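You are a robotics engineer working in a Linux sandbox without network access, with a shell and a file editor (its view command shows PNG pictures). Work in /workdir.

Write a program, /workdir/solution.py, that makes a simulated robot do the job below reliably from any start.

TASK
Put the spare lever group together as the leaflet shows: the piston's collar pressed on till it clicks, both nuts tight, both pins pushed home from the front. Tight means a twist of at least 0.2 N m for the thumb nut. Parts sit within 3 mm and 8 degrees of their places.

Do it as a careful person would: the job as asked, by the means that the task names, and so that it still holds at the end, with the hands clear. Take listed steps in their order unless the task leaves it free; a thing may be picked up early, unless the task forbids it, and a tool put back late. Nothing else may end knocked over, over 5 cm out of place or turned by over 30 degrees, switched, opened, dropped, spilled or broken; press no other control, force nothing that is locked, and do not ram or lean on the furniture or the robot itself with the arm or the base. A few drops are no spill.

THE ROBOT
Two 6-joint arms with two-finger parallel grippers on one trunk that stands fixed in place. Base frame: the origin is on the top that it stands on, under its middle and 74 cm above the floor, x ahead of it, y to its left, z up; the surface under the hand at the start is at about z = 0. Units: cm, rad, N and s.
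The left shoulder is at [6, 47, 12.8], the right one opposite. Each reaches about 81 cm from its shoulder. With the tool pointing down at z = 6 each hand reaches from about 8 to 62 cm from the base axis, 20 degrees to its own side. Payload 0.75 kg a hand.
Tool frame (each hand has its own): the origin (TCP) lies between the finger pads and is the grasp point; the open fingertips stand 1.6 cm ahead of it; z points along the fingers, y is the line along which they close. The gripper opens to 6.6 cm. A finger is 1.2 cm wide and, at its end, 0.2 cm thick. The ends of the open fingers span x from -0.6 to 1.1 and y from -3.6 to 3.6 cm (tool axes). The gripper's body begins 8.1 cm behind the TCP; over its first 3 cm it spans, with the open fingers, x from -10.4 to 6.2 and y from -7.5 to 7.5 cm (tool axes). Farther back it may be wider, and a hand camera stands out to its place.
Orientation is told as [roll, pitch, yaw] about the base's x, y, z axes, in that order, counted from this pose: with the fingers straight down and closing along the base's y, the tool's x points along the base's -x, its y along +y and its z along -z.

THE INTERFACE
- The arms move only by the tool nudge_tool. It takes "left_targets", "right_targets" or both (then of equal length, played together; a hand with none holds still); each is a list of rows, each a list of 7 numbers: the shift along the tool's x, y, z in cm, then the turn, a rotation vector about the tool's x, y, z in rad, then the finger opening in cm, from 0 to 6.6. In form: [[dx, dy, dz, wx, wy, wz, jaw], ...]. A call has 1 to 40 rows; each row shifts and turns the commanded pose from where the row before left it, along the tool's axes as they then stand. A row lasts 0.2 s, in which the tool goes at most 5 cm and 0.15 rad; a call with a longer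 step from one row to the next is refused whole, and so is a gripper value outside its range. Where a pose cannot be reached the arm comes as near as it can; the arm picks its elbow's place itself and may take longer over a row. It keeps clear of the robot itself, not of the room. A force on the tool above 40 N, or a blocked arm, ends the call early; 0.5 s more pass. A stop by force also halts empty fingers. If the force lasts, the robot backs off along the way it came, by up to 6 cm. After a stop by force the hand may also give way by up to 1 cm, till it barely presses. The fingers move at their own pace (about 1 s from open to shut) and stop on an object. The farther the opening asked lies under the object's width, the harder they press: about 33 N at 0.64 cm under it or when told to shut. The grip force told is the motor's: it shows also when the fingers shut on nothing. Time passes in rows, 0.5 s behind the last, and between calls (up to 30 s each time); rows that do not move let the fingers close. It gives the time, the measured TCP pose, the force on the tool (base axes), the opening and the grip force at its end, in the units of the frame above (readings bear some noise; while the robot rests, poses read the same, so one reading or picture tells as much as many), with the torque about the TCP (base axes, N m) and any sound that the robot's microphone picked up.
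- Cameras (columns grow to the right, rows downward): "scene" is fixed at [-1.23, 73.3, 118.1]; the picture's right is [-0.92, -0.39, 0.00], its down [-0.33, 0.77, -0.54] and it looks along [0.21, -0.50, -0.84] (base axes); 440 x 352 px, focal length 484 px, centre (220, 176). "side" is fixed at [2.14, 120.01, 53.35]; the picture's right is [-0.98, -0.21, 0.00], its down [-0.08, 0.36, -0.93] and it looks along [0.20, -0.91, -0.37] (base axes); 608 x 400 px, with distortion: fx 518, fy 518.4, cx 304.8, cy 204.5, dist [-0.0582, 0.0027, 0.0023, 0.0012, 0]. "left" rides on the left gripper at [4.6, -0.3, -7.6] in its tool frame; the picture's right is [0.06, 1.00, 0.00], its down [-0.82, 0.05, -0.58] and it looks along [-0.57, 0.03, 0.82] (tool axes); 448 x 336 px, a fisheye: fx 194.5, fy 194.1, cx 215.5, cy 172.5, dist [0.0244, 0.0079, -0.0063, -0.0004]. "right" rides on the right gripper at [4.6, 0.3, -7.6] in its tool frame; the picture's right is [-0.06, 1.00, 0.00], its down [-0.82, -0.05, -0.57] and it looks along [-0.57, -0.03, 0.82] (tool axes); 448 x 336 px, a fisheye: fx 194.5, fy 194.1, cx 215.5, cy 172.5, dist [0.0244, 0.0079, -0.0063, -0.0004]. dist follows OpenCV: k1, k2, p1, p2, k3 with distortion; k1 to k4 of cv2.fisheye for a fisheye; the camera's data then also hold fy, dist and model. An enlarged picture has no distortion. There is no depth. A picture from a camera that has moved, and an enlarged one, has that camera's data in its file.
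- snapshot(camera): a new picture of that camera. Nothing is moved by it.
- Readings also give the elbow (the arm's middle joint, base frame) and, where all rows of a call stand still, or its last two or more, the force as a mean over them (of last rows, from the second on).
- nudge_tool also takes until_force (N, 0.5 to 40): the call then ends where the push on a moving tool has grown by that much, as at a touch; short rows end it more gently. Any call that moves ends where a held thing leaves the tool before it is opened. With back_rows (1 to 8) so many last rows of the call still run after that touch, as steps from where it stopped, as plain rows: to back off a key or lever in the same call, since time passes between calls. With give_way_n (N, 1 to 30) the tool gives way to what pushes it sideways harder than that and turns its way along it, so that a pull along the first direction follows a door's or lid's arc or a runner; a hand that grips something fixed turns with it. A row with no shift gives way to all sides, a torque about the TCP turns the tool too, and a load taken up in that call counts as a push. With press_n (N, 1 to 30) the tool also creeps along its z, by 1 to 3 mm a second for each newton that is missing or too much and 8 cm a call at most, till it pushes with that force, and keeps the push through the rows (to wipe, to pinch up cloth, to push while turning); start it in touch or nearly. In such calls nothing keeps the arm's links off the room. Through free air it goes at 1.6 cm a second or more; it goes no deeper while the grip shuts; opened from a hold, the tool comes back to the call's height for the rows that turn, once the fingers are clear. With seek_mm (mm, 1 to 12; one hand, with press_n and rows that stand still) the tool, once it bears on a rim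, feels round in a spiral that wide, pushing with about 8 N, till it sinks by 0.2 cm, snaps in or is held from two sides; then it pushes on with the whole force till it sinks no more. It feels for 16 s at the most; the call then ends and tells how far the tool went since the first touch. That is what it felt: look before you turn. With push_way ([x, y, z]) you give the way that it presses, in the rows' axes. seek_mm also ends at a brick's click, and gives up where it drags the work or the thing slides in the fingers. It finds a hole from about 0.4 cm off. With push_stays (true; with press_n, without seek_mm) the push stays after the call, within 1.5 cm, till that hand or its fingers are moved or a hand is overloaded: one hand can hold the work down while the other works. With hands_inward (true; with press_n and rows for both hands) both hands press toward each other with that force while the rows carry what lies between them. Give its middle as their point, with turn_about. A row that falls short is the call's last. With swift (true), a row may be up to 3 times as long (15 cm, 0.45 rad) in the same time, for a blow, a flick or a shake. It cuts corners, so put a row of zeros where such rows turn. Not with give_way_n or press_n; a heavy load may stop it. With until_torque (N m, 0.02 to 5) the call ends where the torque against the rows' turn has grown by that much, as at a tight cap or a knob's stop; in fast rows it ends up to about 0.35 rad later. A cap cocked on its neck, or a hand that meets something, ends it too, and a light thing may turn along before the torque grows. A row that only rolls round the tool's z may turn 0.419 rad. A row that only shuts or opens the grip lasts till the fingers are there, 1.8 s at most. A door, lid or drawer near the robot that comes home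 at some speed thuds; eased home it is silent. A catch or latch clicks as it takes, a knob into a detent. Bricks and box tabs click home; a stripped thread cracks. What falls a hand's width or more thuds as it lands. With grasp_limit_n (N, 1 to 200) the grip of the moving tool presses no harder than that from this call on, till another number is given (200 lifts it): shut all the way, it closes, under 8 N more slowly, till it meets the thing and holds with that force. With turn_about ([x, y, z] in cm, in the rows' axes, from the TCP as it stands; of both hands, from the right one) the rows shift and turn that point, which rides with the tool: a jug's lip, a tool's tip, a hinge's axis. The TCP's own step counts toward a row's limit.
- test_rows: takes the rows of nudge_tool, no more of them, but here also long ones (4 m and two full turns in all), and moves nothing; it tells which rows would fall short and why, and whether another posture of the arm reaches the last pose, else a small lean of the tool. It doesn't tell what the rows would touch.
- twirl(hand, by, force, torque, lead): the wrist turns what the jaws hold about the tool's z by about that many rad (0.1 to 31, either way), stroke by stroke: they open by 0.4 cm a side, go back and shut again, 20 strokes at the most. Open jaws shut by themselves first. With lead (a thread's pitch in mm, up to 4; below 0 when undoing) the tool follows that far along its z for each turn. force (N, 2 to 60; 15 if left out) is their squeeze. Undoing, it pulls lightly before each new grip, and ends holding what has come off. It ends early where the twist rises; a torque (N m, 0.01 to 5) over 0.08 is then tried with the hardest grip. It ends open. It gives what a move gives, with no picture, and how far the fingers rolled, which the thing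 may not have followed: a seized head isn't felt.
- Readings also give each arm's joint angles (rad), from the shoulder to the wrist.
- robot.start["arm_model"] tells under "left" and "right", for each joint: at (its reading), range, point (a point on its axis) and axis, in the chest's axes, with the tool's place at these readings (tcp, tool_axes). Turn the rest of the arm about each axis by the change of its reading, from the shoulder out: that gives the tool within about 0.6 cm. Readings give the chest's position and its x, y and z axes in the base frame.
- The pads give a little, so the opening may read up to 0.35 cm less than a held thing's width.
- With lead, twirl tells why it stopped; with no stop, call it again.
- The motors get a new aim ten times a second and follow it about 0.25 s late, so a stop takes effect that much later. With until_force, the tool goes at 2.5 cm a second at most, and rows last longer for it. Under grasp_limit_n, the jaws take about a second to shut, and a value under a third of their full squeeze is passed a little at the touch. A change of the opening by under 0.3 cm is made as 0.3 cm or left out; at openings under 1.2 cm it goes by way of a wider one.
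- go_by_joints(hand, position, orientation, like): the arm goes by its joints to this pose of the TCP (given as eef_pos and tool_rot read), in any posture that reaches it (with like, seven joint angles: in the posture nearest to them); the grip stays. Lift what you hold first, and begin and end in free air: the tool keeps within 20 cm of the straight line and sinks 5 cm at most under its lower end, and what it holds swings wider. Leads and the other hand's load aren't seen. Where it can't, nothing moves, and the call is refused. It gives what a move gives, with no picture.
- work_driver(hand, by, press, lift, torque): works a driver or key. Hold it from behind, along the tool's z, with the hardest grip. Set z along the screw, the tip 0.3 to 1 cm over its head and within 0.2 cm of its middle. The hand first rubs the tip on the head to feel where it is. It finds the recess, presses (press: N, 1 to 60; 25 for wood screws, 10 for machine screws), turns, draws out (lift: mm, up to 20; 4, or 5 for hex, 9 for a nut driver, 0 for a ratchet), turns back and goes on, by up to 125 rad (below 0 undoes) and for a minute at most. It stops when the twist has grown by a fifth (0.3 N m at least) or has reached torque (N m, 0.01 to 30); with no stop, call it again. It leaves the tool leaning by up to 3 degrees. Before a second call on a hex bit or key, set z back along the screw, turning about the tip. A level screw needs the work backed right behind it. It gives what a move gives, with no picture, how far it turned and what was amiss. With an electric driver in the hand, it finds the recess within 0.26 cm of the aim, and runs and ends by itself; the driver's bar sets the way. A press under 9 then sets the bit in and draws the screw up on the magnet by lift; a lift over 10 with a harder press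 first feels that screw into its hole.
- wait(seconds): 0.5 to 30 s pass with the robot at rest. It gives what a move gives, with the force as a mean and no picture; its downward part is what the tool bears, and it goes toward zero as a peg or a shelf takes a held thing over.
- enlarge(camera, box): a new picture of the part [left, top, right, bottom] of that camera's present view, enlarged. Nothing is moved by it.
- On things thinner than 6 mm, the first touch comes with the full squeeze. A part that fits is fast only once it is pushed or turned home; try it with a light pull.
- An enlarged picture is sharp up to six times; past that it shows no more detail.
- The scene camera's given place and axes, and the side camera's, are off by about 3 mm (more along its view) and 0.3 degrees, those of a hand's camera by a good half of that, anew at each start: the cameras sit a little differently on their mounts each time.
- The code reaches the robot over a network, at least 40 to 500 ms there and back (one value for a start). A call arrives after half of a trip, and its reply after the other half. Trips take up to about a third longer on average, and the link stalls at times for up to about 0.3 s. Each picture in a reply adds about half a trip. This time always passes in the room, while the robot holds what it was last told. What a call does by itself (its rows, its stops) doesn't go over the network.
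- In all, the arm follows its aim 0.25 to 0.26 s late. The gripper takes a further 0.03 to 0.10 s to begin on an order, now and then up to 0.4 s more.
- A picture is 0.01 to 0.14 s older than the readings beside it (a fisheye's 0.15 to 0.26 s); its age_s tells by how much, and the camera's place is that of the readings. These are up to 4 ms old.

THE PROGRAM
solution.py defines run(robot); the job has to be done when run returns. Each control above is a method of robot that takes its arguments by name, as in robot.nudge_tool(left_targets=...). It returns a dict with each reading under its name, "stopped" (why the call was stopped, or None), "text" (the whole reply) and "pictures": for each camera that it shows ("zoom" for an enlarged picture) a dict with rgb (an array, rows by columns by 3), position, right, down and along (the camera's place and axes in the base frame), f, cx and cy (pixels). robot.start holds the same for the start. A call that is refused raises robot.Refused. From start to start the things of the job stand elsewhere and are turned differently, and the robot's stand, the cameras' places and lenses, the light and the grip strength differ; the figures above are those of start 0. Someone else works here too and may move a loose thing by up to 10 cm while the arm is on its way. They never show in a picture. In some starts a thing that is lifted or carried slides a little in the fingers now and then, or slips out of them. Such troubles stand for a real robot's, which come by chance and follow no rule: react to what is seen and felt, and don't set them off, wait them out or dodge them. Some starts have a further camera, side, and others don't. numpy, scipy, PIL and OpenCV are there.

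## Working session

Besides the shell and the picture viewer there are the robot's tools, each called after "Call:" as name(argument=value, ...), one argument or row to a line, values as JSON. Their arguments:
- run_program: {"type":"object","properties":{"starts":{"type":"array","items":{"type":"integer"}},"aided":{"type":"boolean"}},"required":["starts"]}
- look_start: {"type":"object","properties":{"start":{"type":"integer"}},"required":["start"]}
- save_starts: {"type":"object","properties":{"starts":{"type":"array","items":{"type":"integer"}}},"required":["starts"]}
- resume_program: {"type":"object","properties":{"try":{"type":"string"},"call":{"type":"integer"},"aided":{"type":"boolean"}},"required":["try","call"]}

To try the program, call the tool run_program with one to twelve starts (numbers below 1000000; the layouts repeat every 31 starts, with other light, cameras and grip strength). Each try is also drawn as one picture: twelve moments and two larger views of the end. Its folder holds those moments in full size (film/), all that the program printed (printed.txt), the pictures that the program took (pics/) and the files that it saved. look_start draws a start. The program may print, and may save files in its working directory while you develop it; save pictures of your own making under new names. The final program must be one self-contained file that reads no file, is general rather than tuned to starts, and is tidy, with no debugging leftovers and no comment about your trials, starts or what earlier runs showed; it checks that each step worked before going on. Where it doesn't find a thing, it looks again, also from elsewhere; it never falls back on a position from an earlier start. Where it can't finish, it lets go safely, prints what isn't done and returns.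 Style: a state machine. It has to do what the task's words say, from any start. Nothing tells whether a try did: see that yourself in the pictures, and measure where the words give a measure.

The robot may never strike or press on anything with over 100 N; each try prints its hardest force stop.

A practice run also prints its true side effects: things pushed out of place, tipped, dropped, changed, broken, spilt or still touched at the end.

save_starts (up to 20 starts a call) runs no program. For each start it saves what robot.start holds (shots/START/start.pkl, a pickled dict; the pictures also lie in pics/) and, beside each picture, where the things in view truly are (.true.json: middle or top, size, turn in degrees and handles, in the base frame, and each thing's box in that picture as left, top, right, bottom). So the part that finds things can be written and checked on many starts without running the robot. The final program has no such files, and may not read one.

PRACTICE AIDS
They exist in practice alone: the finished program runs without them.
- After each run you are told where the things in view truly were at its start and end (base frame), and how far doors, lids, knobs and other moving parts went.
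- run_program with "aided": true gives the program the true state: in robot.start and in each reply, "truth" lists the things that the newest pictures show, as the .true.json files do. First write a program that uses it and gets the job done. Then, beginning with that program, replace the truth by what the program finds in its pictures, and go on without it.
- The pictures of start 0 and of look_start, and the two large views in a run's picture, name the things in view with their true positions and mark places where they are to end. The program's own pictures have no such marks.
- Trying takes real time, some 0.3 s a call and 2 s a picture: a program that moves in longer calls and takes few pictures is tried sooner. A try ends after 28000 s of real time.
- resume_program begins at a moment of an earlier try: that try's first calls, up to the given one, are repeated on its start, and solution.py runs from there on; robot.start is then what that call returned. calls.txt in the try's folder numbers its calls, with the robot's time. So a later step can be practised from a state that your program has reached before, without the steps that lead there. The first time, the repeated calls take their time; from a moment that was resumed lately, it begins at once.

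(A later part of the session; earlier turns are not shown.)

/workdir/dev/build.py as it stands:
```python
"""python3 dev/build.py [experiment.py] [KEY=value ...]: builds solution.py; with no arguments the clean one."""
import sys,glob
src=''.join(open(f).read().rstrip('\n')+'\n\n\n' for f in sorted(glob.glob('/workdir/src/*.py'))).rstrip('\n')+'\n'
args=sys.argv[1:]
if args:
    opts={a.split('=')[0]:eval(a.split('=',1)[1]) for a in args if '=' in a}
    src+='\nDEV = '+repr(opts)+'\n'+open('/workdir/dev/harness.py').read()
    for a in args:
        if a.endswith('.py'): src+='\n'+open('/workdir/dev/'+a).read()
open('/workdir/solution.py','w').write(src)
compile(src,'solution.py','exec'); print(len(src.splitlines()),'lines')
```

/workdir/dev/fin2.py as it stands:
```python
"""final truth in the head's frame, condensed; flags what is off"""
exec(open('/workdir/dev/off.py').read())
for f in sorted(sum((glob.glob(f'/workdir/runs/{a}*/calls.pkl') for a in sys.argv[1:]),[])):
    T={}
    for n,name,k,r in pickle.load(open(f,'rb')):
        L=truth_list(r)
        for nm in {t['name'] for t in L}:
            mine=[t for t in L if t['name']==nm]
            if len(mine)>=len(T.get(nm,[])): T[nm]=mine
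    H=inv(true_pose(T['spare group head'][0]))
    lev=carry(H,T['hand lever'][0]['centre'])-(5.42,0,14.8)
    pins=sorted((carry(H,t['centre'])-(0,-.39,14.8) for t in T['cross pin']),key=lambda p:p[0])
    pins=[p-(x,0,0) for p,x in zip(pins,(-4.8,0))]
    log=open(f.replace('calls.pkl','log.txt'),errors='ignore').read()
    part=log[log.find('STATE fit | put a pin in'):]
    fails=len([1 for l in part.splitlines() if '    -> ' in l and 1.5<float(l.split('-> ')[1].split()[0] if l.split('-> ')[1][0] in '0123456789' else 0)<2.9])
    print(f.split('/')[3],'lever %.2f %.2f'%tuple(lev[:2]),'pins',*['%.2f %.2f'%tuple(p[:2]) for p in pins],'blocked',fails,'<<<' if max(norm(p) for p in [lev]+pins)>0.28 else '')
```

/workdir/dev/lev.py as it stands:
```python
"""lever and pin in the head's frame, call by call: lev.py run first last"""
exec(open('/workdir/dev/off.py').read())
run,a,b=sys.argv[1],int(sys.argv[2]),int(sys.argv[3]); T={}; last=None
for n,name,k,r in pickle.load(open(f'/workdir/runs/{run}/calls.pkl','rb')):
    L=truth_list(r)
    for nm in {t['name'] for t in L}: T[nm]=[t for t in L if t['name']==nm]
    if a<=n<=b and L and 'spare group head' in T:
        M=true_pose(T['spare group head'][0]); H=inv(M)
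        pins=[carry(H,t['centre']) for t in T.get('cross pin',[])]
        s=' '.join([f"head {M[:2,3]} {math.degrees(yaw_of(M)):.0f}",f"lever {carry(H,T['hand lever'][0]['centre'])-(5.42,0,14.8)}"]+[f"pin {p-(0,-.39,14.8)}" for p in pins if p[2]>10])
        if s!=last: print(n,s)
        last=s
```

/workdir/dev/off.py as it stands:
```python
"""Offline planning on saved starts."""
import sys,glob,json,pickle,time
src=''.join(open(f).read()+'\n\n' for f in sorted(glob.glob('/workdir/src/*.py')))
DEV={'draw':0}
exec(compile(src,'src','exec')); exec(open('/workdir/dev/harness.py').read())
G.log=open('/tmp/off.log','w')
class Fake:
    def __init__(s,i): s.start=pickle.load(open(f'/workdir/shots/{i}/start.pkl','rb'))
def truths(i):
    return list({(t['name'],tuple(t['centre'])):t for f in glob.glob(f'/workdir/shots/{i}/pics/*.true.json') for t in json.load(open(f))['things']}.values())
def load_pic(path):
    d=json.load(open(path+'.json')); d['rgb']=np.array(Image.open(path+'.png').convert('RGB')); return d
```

```bash
cd /workdir; python3 dev/lev.py 059_start130 768 830; grep -av "settled\|    . nudge\|park(\|travel(\|check_table\|retreat(\|check_load" runs/059_start130/log.txt | awk '$1<=850' | cut -c1-170 | grep -a "see lever\|see group\|STATE\|PRINT\|TRACE\|PLAN" | head -50; python3 dev/fin2.py 059
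```

```text
769 head [26.9   0.85] -154 lever [ 0.91 -0.02  0.  ] pin [-3.82 -0.58 -0.1 ]
786 head [26.9   0.85] -154 lever [ 0.91 -0.02  0.  ] pin [-3.91 -0.54 -0.1 ]
787 head [26.9   0.85] -154 lever [ 0.91 -0.02  0.  ] pin [-3.9  -0.98 -0.1 ]
788 head [26.9   0.85] -154 lever [ 0.91 -0.02  0.  ] pin [-3.94 -1.3  -0.1 ]
789 head [26.9   0.85] -154 lever [ 0.91 -0.02  0.  ] pin [-3.9  -1.66 -0.1 ]
791 head [26.9   0.85] -154 lever [ 0.91 -0.02  0.  ] pin [-3.89 -2.1  -0.1 ]
792 head [26.9   0.85] -154 lever [ 0.91 -0.02  0.  ] pin [-4.11 -2.55  0.  ]
794 head [26.9   0.85] -154 lever [ 0.91 -0.02  0.  ] pin [-4.11 -3.    0.1 ]
795 head [26.9   0.85] -154 lever [ 0.91 -0.02  0.  ] pin [-3.97 -3.4   0.  ]
796 head [26.9   0.85] -154 lever [ 0.91 -0.02  0.  ] pin [-3.87 -3.89  0.1 ]
798 head [26.9   0.85] -154 lever [ 0.91 -0.02  0.  ] pin [-3.92 -3.76  0.1 ]
799 head [26.9   0.85] -154 lever [ 0.91 -0.02  0.  ] pin [-3.87 -3.89  2.6 ]
801 head [26.9   0.85] -154 lever [ 0.91 -0.02  0.  ] pin [-4.63 -4.3   4.2 ]
803 head [26.9   0.85] -154 lever [ 0.91 -0.02  0.  ] pin [-4.91 -3.5   3.  ]
805 head [26.9   0.85] -154 lever [ 0.91 -0.02  0.  ] pin [-3.88 -3.67  0.  ]
807 head [26.9   0.85] -154 lever [ 0.91 -0.02  0.  ] pin [-3.93 -2.86  0.1 ]
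808 head [26.9   0.85] -154 lever [ 0.91 -0.02  0.  ] pin [-4.03 -2.15  0.1 ]
809 head [26.9   0.85] -154 lever [ 0.68 -0.02  0.  ] pin [-4.38 -2.2   0.1 ]
810 head [26.9   0.85] -154 lever [ 0.24 -0.03  0.  ] pin [-4.83 -2.2   0.1 ]
811 head [26.9   0.85] -154 lever [ 0.1  -0.07  0.  ] pin [-4.83 -2.2   0.1 ]
812 head [26.9   0.85] -154 lever [-0.08  0.01  0.  ] pin [-4.88 -1.84  0.  ]
813 head [26.9   0.85] -154 lever [-0.08  0.01  0.  ] pin [-4.89 -0.95  0.1 ]
814 head [26.9   0.85] -154 lever [-0.08  0.01  0.  ] pin [-4.9  -0.06  0.  ]
815 head [26.9   0.85] -154 lever [-0.08  0.01  0.  ] pin [-4.85  0.03  0.  ]
816 head [26.9   0.85] -154 lever [-0.08  0.01  0.  ] pin [-4.9  -0.06  0.  ]
 768    0.0  STATE check | put a pin in | real 655 cpu 1
 769    0.0    see group head OK score 0.55 n 74 chi 31.3 off [-0.3  -0.25  0.54] [ 0.6 -0.2  0.2] sd 0.13 err [0.72 0.24 0.05] tilt 0.2/0 yaw -155.0/-154.0 cpu 0.4
 769    0.0    see lever OK score 0.65 n 475 chi 10.4 off [ 0.31  0.21 -0.74] [-0.1  0.  -0. ] sd 0.31 err [0.56 0.13 0.11] tilt 0.7/0 yaw -154.8/-155.0 cpu 0.5
 770    0.0    see lever OK score 0.65 n 591 chi 1.5 off [0.02 0.01 0.01] [-0.1  0.1  0.1] sd 0.04 err [0.56 0.14 0.11] tilt 0.7/0 yaw -154.8/-155.0 cpu 0.2
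 770    0.0  PRINT The pin is not in its place; taking it again.
 770    0.0  STATE fetch | put a pin in | real 657 cpu 3
 777 1245.9      see lever OK score 0.69 n 543 chi 1.5 off [0.07 0.03 0.01] [ 0.2 -0.2 -0.2] sd 0.19 err [0.53 0.13 0.1 ] tilt 0.6/0 yaw -154.5/-155.0 cpu 0.3
 790 1260.8      see lever OK score 0.64 n 344 chi 0.3 off [ 0.01 -0.02 -0.02] [-0.  -0.1 -0.1] sd 0.50 err [0.56 0.09 0.11] tilt 0.6/1 yaw -154.5/-155.0 cpu 0.4
 793 1263.7      see lever OK score 0.68 n 358 chi 0.3 off [-0.06 -0.   -0.01] [ 0.  -0.1  0. ] sd 0.50 err [0.61 0.11 0.1 ] tilt 0.6/0 yaw -154.5/-155.0 cpu 0.3
 797 1267.7      see lever OK score 0.66 n 359 chi 0.1 off [0.04 0.01 0.02] [ 0.1 -0.  -0.1] sd 0.50 err [0.57 0.09 0.1 ] tilt 0.6/0 yaw -154.4/-155.0 cpu 0.4
 800 1271.2  PLAN left cost 0.64 grip 0.02 home
 800 1271.2  STATE fit | put a pin in | real 683 cpu 5
 804 1274.2     see lever OK score 0.66 n 528 chi 1.0 off [ 0.06  0.05 -0.03] [ 0.1 -0.1  0.1] sd 0.12 err [0.53 0.12 0.1 ] tilt 0.6/0 yaw -154.4/-155.0 cpu 0.2
 804 1274.2     see group head OK score 0.66 n 282 chi 14.8 off [ 0.23 -0.04  0.06] [ 0.3  0.6 -0.4] sd 0.10 err [0.6  0.24 0.05] tilt 0.1/0 yaw -154.5/-154.0 cpu 0.1
 806 1276.5     see lever OK score 0.70 n 549 chi 0.6 off [-0.01 -0.01 -0.01] [ 0.  -0.1  0. ] sd 0.05 err [0.54 0.19 0.07] tilt 0.4/0 yaw -154.5/-155.0 cpu 0.1
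 806 1276.5     see group head OK score 0.67 n 281 chi 5.7 off [ 0.07 -0.04 -0.  ] [ 0.1  0.3 -0.1] sd 0.05 err [0.6  0.25 0.05] tilt 0.1/0 yaw -154.4/-154.0 cpu 0.1
 817 1291.5  STATE check | put a pin in | real 700 cpu 6
 818 1291.5    see group head OK score 0.51 n 241 chi 1.0 off [ 0.   -0.04 -0.02] [0.  0.1 0.1] sd 0.12 err [0.62 0.25 0.05] tilt 0.1/0 yaw -154.5/-154.0 cpu 0.2
 818 1291.5    see lever OK score 0.68 n 560 chi 5.7 off [-0.88 -0.01 -0.53] [-0.1 -0.2  0.3] sd 0.61 err [0.55 0.27 0.04] tilt 0.3/0 yaw -154.8/-155.0 cpu 0.4
 819 1291.5    see lever OK score 0.76 n 383 chi 0.9 off [-0.02  0.01  0.02] [-0.1  0.   0. ] sd 0.04 err [0.55 0.27 0.04] tilt 0.3/0 yaw -154.9/-155.0 cpu 0.2
 819 1291.5  STATE fetch | put a pin in | real 702 cpu 7
 846 1334.5  TRACE take < fetch
 846 1334.5  PRINT Trouble while trying to put a pin in: no way to lift the pin
 846 1334.5  STATE recover | put a pin in | real 723 cpu 10
 848 1337.9  STATE fit | put a pin in | real 724 cpu 10
059_start130 lever 0.01 0.19 pins -0.05 0.03 0.07 0.08 blocked 0 
```

```bash
cd /workdir; grep -al "crack" runs/05*/calls.txt runs/05*/log.txt | head; awk '$1>=335 && $1<=480' runs/058_start149/log.txt | grep -av "settled\|    . nudge\|ease(\|park(\|travel(\|check_table\|retreat(\|check_load\|approach(\|CHECKP\|withdraw(" | cut -c1-175 | grep -av "  . nudge" | head -90; cat src/i_find.py | sed -n '/def sees_stacked/,/^    def /p'
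```

```text
 336  494.2    -> -0.26
 342  502.4    -> 0.01
 343  502.4     see seal OK score 0.65 n 257 chi 0.3 off [ 0.    0.01 -0.04] [ 0. -0. -0.] sd 0.07 err [ 0.21 -0.06 -0.07] tilt 0.1/0 yaw -41.7/90.0 cpu 0.1
 343  502.4     see group head OK score 0.64 n 346 chi 0.3 off [-0.03  0.    0.  ] [ 0. -0.  0.] sd 0.07 err [ 0.14 -0.04 -0.  ] tilt 0.1/0 yaw 78.3/78.0 cpu 0.2
 343  502.4     see piston OK score 0.64 n 131 chi 5.0 off [ 0.01 -0.11  0.03] [0.1 0.1 0. ] sd 0.05 err [ 0.2  -0.03 -0.05] tilt 0.1/0 yaw -101.7/78.0 cpu 0.1
 345  505.0    -> 0.02
 345  505.0  let_go(left,_,_)
 348  510.2  STATE check | put the first seal on | real 471 cpu 67
 348  510.2  sees_stacked(left,seal)
 348  510.2   -> False
 348  510.2  sees_stacked(right,seal)
 349  510.2     see group head NONE
 349  510.2   -> False
 349  510.2  sees_stacked(scene,seal)
 350  510.2     see group head OK score 0.67 n 644 chi 0.7 off [ 0.02 -0.08 -0.03] [ 0.1 -0.  -0. ] sd 0.22 err [ 0.11 -0.04  0.  ] tilt 0.1/0 yaw 78.3/78.0 cpu 0.3
 350  510.2   -> False
 350  510.2  sees_stacked(side,seal)
 351  510.2     see group head OK score 0.58 n 720 chi 3.0 off [0.01 0.12 0.03] [-0.3 -0.2 -0.2] sd 0.24 err [ 0.09 -0.03  0.01] tilt 0.0/0 yaw 78.5/78.0 cpu 0.4
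 351  510.2   -> False
 351  510.2  TRACE check
 351  510.2  PRINT Trouble while trying to put the first seal on: the seal is not seen in the liner
 351  510.2  STATE recover | put the first seal on | real 475 cpu 68
 351  510.2  STATE search | put the first seal on | real 475 cpu 68
 351  510.2  search()
 353  514.4   search_with(left)
 354  514.4    seen_at_haunt(left,seal)
 354  514.4     sees_stacked(left,seal)
 354  514.4      -> False
 354  514.4     sees_stacked(left,seal)
 354  514.4      -> False
 354  514.4     -> False
 354  514.4    spot(left,seal,_)
 354  514.4     -> False
 354  514.4   search_with(right)
 355  514.4    seen_at_haunt(right,seal)
 355  514.4     sees_stacked(right,seal)
 356  514.4        see group head NONE
 356  514.4      -> False
 356  514.4     sees_stacked(right,seal)
 357  514.4        see group head NONE
 357  514.4      -> False
 357  514.4     -> False
 357  514.4    spot(right,seal,_)
 357  514.4     -> False
 358  514.4    spot(right,seal,_,parts board)
 358  514.4     -> False
 358  514.4   search_with(scene)
 359  514.4    seen_at_haunt(scene,seal)
 359  514.4     sees_stacked(scene,seal)
 360  514.4        see group head OK score 0.70 n 643 chi 0.6 off [ 0.   -0.09 -0.01] [0.1 0.2 0.1] sd 0.24 err [ 0.1  -0.04  0.01] tilt 0.0/0 yaw 78.3/78.0 cpu 0.3
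 360  514.4      -> False
 360  514.4     sees_stacked(scene,seal)
 361  514.4        see group head OK score 0.70 n 644 chi 0.4 off [ 0.   -0.07 -0.01] [ 0.  0. -0.] sd 0.19 err [ 0.1  -0.04  0.01] tilt 0.0/0 yaw 78.3/78.0 cpu 0.3
 361  514.4      -> False
 362  514.4       see seal REJECTED score 0.01 n 390 chi 0.0 off [ 0.02  0.02 -0.02] [-0.  0. -0.] sd 0.24 err [ 2.45 22.14 -0.02] tilt 0.0/0 yaw -0.0/124.0 cpu 0.1
 363  514.4       see seal REJECTED score 0.01 n 388 chi 0.5 off [-0.7   0.01 -0.02] [ 0.3 -0.1  0.1] sd 1.01 err [ 2.45 22.14 -0.02] tilt 0.0/0 yaw -0.0/124.0 cpu 0.1
 363  514.4     -> False
 363  514.4    spot(scene,seal,_)
 363  514.4     -> False
 364  514.4    spot(scene,seal,_,parts board)
 364  514.4     -> False
 364  514.4   search_with(side)
 365  514.4    seen_at_haunt(side,seal)
 365  514.4     sees_stacked(side,seal)
 366  514.4        see group head OK score 0.61 n 712 chi 0.8 off [0.   0.02 0.01] [-0.1 -0.2 -0.1] sd 0.20 err [ 0.08 -0.05  0.01] tilt 0.0/0 yaw 78.4/78.0 cpu 0.4
 366  514.4      -> False
 366  514.4     sees_stacked(side,seal)
 367  514.4        see group head OK score 0.61 n 713 chi 0.3 off [ 0.    0.01 -0.  ] [-0.1 -0.  -0. ] sd 0.17 err [ 0.08 -0.05  0.01] tilt 0.0/0 yaw 78.4/78.0 cpu 0.3
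 367  514.4      -> False
 368  514.4       see seal REJECTED score 0.02 n 485 chi 1.4 off [-0.1   0.15 -0.18] [-0.1  0.1 -0.2] sd 0.24 err [ 2.45 22.14 -0.02] tilt 0.0/0 yaw -0.0/124.0 cpu 0.2
 369  514.4       see seal REJECTED score 0.02 n 483 chi 0.5 off [-0.53 -0.16  0.3 ] [ 0.5 -0.2  0.3] sd 1.01 err [ 2.45 22.14 -0.02] tilt 0.0/0 yaw -0.0/124.0 cpu 0.2
 369  514.4     -> False
 369  514.4    spot(side,seal,_)
 369  514.4     -> False
 370  514.4    spot(side,seal,_,parts board)
 370  514.4        rate side seal [ 25.31 -23.81] 0.01 edges 0.18
 370  514.4     -> False
 372  527.6   search_with(left)
 373  527.6    seen_at_haunt(left,seal)
 373  527.6     sees_stacked(left,seal)
 374  527.6        see group head NONE
 374  527.6      -> False
 374  527.6     sees_stacked(left,seal)
 375  527.6        see group head NONE
 375  527.6      -> False
 376  527.6       see seal REJECTED score 0.02 n 275 chi 0.2 off [ 0.09 -0.04  0.  ] [-0.  -0.  -0.1] sd 0.23 err [ 2.45 22.14 -0.02] tilt 0.0/0 yaw -0.0/124.0 cpu 0.1
 377  527.6       see seal REJECTED score 0.03 n 275 chi 1.1 off [ 0.16 -0.85 -0.59] [-0.4  0.1  0.1] sd 1.01 err [ 2.45 22.14 -0.02] tilt 0.0/0 yaw -0.0/124.0 cpu 0.2
 377  527.6     -> False
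 377  527.6    spot(left,seal,_)
 377  527.6     -> False
    def sees_stacked(self, camera, ring):
        """Whether a ring tops the stack in the liner, in which dark and bright rings take turns.

        The stack may hang on the piston's boss until the collar is pressed.
        """
        head = ring.holder
        if not camera.lens.shows(camera.lens.project(carry(inv(camera.world()), ring.middle())), 10):
            return False
        view = self.view(camera, carry(head.world(), HEAD_TOP))
        self.belief.loosen(head, spread(0.1, 0, 0, 0.008))
        if not self.measure(view.picture, camera, head):
            return False

        def shades(radius, z):
            points = carry(head.world(), CIRCLE * radius + UP * z)
            seen = view.sample(view.open, points)
            for pose, body in self.blockers(camera, ring):
                for shape in body:
                    seen &= ~shape.hides(inv(pose)[:3, 3], carry(inv(camera.world() @ pose), points), 0.98)
            return view.sample(view.picture.rgb[..., 0], points[seen])

        lip, face = shades(2.78, LIP_Z), ring.pose[2, 3] + (0.4 if ring.kind is COLLAR else 0.8)
        tops = [shades(1.9, face + hang) for hang in (0.0, 0.6, 1.2, 1.8)]
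        return len(lip) > 20 and any(len(top) > 12 and np.mean((top < 0.28 * np.median(lip)) == (ring.kind is SEAL)) > 0.7
                                     for top in tops)

    def sight_tongue(self, camera, piston):
```

```bash
cd /workdir; awk '$1>=377 && $1<=500' runs/058_start149/log.txt | grep -a "STATE\|PRINT\|search_with\|-> True\|  OK" | cut -c1-150 | head -40; sed -n '1,/def sees_stacked/p' src/i_find.py; grep -n "def shows" -A8 src/*.py
```

```text
 377  527.6   search_with(scene)
 385  534.4   search_with(left)
 392  538.6   search_with(left)
 395  538.6   search_with(scene)
 406  545.3   search_with(left)
 408  545.3      -> True
 408  545.3     -> True
 408  545.3  STATE check | put the first seal on | real 521 cpu 77
 409  545.3   -> True
 409  545.3  STATE fetch | put the spacer ring on | real 522 cpu 77
 422  564.0  STATE fit | put the spacer ring on | real 532 cpu 79
 442  590.7  STATE check | put the spacer ring on | real 548 cpu 80
 445  590.7  PRINT Trouble while trying to put the spacer ring on: the spacer ring is not seen in the liner
 445  590.7  STATE recover | put the spacer ring on | real 551 cpu 81
 445  590.7  STATE search | put the spacer ring on | real 551 cpu 81
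 446  593.1   search_with(left)
 447  593.1   search_with(right)
 451  593.1   search_with(scene)
 457  593.1   search_with(side)
 465  607.1   search_with(left)
 468  607.1   search_with(scene)
 476  613.5   search_with(left)
 481  617.0   search_with(left)
 486  617.0   search_with(scene)
 496  624.6   search_with(left)
 498  624.6      -> True
 498  624.6     -> True
 498  624.6  STATE check | put the spacer ring on | real 590 cpu 91
 499  624.6   -> True
 499  624.6  STATE fetch | put the second seal on | real 591 cpu 92
# ---------------------------------------------------------------- finding the parts

STATIONS = [(0, 20), (5, 38), (30, 44), (48, 46), (75, 28), (40, 26)]  # degrees inward and cm from the shoulder
STATION_HEIGHT = 30.0
LYING_CLEARNESS = 0.72  # the edges of a part that lies on its side show so much less clearly
STACKED = (SEAL, SPACER, COLLAR)
ALIKE = (LINER, PISTON, *STACKED)
HEAD_TOP = np.array([(x, y, z) for x, z in ((-5.6, 15.8), (3.5, 9.1), (-3.5, 9.1)) for y in (-1, 1)] + [
    (0, y, z) for y in (-5.8, 5.8) for z in (9.1, 11.5)])
CIRCLE = np.array([(math.cos(a), math.sin(a), 0.0) for a in np.arange(0, 2 * math.pi, 0.1)])
BOARD_AREA = grid((-10.5, 10.6, 0.4), (-12, 12.1, 0.4), (BOARD_TOP, 1)).reshape(-1, 3)


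def station(arm, inward, radius):
    """A posture for looking down on the table."""
    R = rot_z(-math.copysign(math.radians(inward), arm.shoulder[1]))
    return arm_angles(arm.shoulder, frame(R @ DOWNWARD, np.r_[(arm.shoulder + R[:, 0] * radius)[:2], STATION_HEIGHT]))


class Finder(Cell):
    """The cell with the skill of finding things."""

    def park(self, arm):
        q = station(arm, *STATIONS[0])
        if np.abs(arm.q - q).max() > 0.1:
            self.travel(arm, q)

    def rate(self, view, kind, pose, taken):
        """How well a part of this kind near this pose explains the view, and its pose in the camera's axes."""
        back = inv(view.pose())
        turn = {0: 0.01, 1: 0.08, 2: 0.8 if kind is PISTON else 0.1}[kind.symmetry] if stands_up(pose) else 0.15
        axes = in_axes(back[:3, :3])
        cov = axes @ spread(0.6, 0.5 if view.camera.holder else 0.1, 0.03, turn) @ axes.T
        riders = [(back @ pose @ t.pose, t.body()) for t in self.things
                  if t.found and isinstance(t.holder, Thing) and t.holder.kind is kind]
        fit = locate(view.picture, kind.body, back @ pose, cov, riders)
        if fit is None or fit.count < 20:
            return 0.0, None
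        clearness = 1.0 if stands_up(pose) else LYING_CLEARNESS
        return fit.score / clearness * view.overlap(kind, view.pose() @ fit.pose, taken), fit.pose

    def spot(self, view, thing, rest, holder=None):
        """Look for a thing in this pose of `rest`, on the table or on the board, and check it in an enlarged picture."""
        kind, camera = thing.kind, view.camera
        known = self.solids([holder, *(t for t in self.things if t.lost)])
        taken = view.covered(known, 0)
        spots = carry(holder.world(), BOARD_AREA) if holder else WORK_AREA
        if not stands_up(rest):
            spots = spots[self.clutter.distance(spots + 2 * UP) > 1.0]
        poses = view.likely_poses(kind, rest, spots, taken)
        rated = sorted(((*self.rate(view, kind, pose, taken), pose) for pose in poses), key=lambda r: -r[0])
        for rating, seen, pose in rated[:3]:
            if rating < 0.3:
                break
            rough = view.pose() @ seen
            close = self.view(camera, carry(rough, kind.points))
            taken = close.covered(known, 0)
            turned_round = flat(*2 * carry(rough, kind.middle)[:2], 0, math.pi) @ rough
            nears = [rough] + [turned_round] * (kind.symmetry == 1 or not stands_up(rest))
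            rating, seen = max((self.rate(close, kind, near, taken) for near in nears), key=lambda r: r[0])
            rivals = [k for k in ALIKE if k is not kind and kind in ALIKE]
            in_view = close.sample(close.open, carry(rough, kind.points)).mean()
            if rating > 0.42 and in_view > 0.7 and all(self.rate(close, k, rough, taken)[0] < rating for k in rivals):
                if self.adopt(close, thing, seen, rest, holder):
                    return True
        return False

    def adopt(self, view, thing, seen, rest, holder):
        """Take a pose in the camera's axes, set level on its top, as the place of a thing."""
        M = view.pose() @ seen
        pose = flat(M[0, 3], M[1, 3], BOARD_TOP if holder else 0.0, yaw_of(M @ inv(rest))) @ rest
        cov = spread(5.0, 0.02, 0.003, 0.3 if thing.kind.symmetry or not stands_up(rest) else 0.01)
        thing.put(inv(holder.world()) @ pose if holder else pose, cov, holder)
        thing.found = bool(self.measure(view.picture, view.camera, thing, 0.45 if stands_up(rest) else 0.38, [seen]))
        return thing.found

    def search_with(self, camera):
        """Look for all that is lost in one new view; gives the view."""
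        view = self.view(camera)
        board = next(t for t in self.things if t.kind is BOARD)
        for thing in self.missing():
            kind = thing.kind
            rests = [rest_of(kind)] + ([TIPPED[kind]] if thing.may_have_fallen and kind in TIPPED else [])
            if (kind is NUT and not board.found or self.seen_at_haunt(camera, thing)
                    or any(self.spot(view, thing, rest) for rest in rests)):
                continue
            if (kind is NUT or thing.haunts and kind not in (HEAD, BOARD)) and board.found and self.in_sight(camera, board):
                self.spot(self.view(camera, board.points()), thing, rests[0], board)
        return view

    def seen_at_haunt(self, camera, thing):
        """Look for a lost thing near the places where it is most likely to be."""
        for (pose, holder, berth), doubt in itertools.product(thing.haunts, (0.2, 1.0)):
            thing.put(pose, doubt ** 2 * spread(1.0, 0.3 if holder else 0.05, 0.08 if holder else 0.03, 0.1), holder, berth)
            sees = self.sees_stacked if berth and thing.kind in STACKED else self.sees_near
            if not thing.lost and sees(camera, thing):
                return True
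            thing.found = False
        return False

    def sees_near(self, camera, thing):
        around = (thing.points()[::5, None] + 1.5 * CUBE).reshape(-1, 3)
        return (self.in_sight(camera, thing) and not self.is_hidden(camera, thing)
                and self.measure(self.picture(camera, around, 60), camera, thing, 0.6))

    def sees_stacked(self, camera, ring):
src/d_vision.py:36:    def shows(self, uv, margin=3):
src/d_vision.py-37-        inside = ((uv[..., 0] > margin) & (uv[..., 0] < self.width - 1 - margin)
src/d_vision.py-38-                  & (uv[..., 1] > margin) & (uv[..., 1] < self.height - 1 - margin))
src/d_vision.py-39-        if self.lens == "fisheye":
src/d_vision.py-40-            inside &= np.linalg.norm((uv - self.centre) / self.f, axis=-1) < 1.08
src/d_vision.py-41-        return inside
src/d_vision.py-42-
src/d_vision.py-43-    @property
src/d_vision.py-44-    def gradient(self):
```

```bash
cd /workdir; python3 dev/build.py x7.py tries=5
```

```text
2968 lines
```

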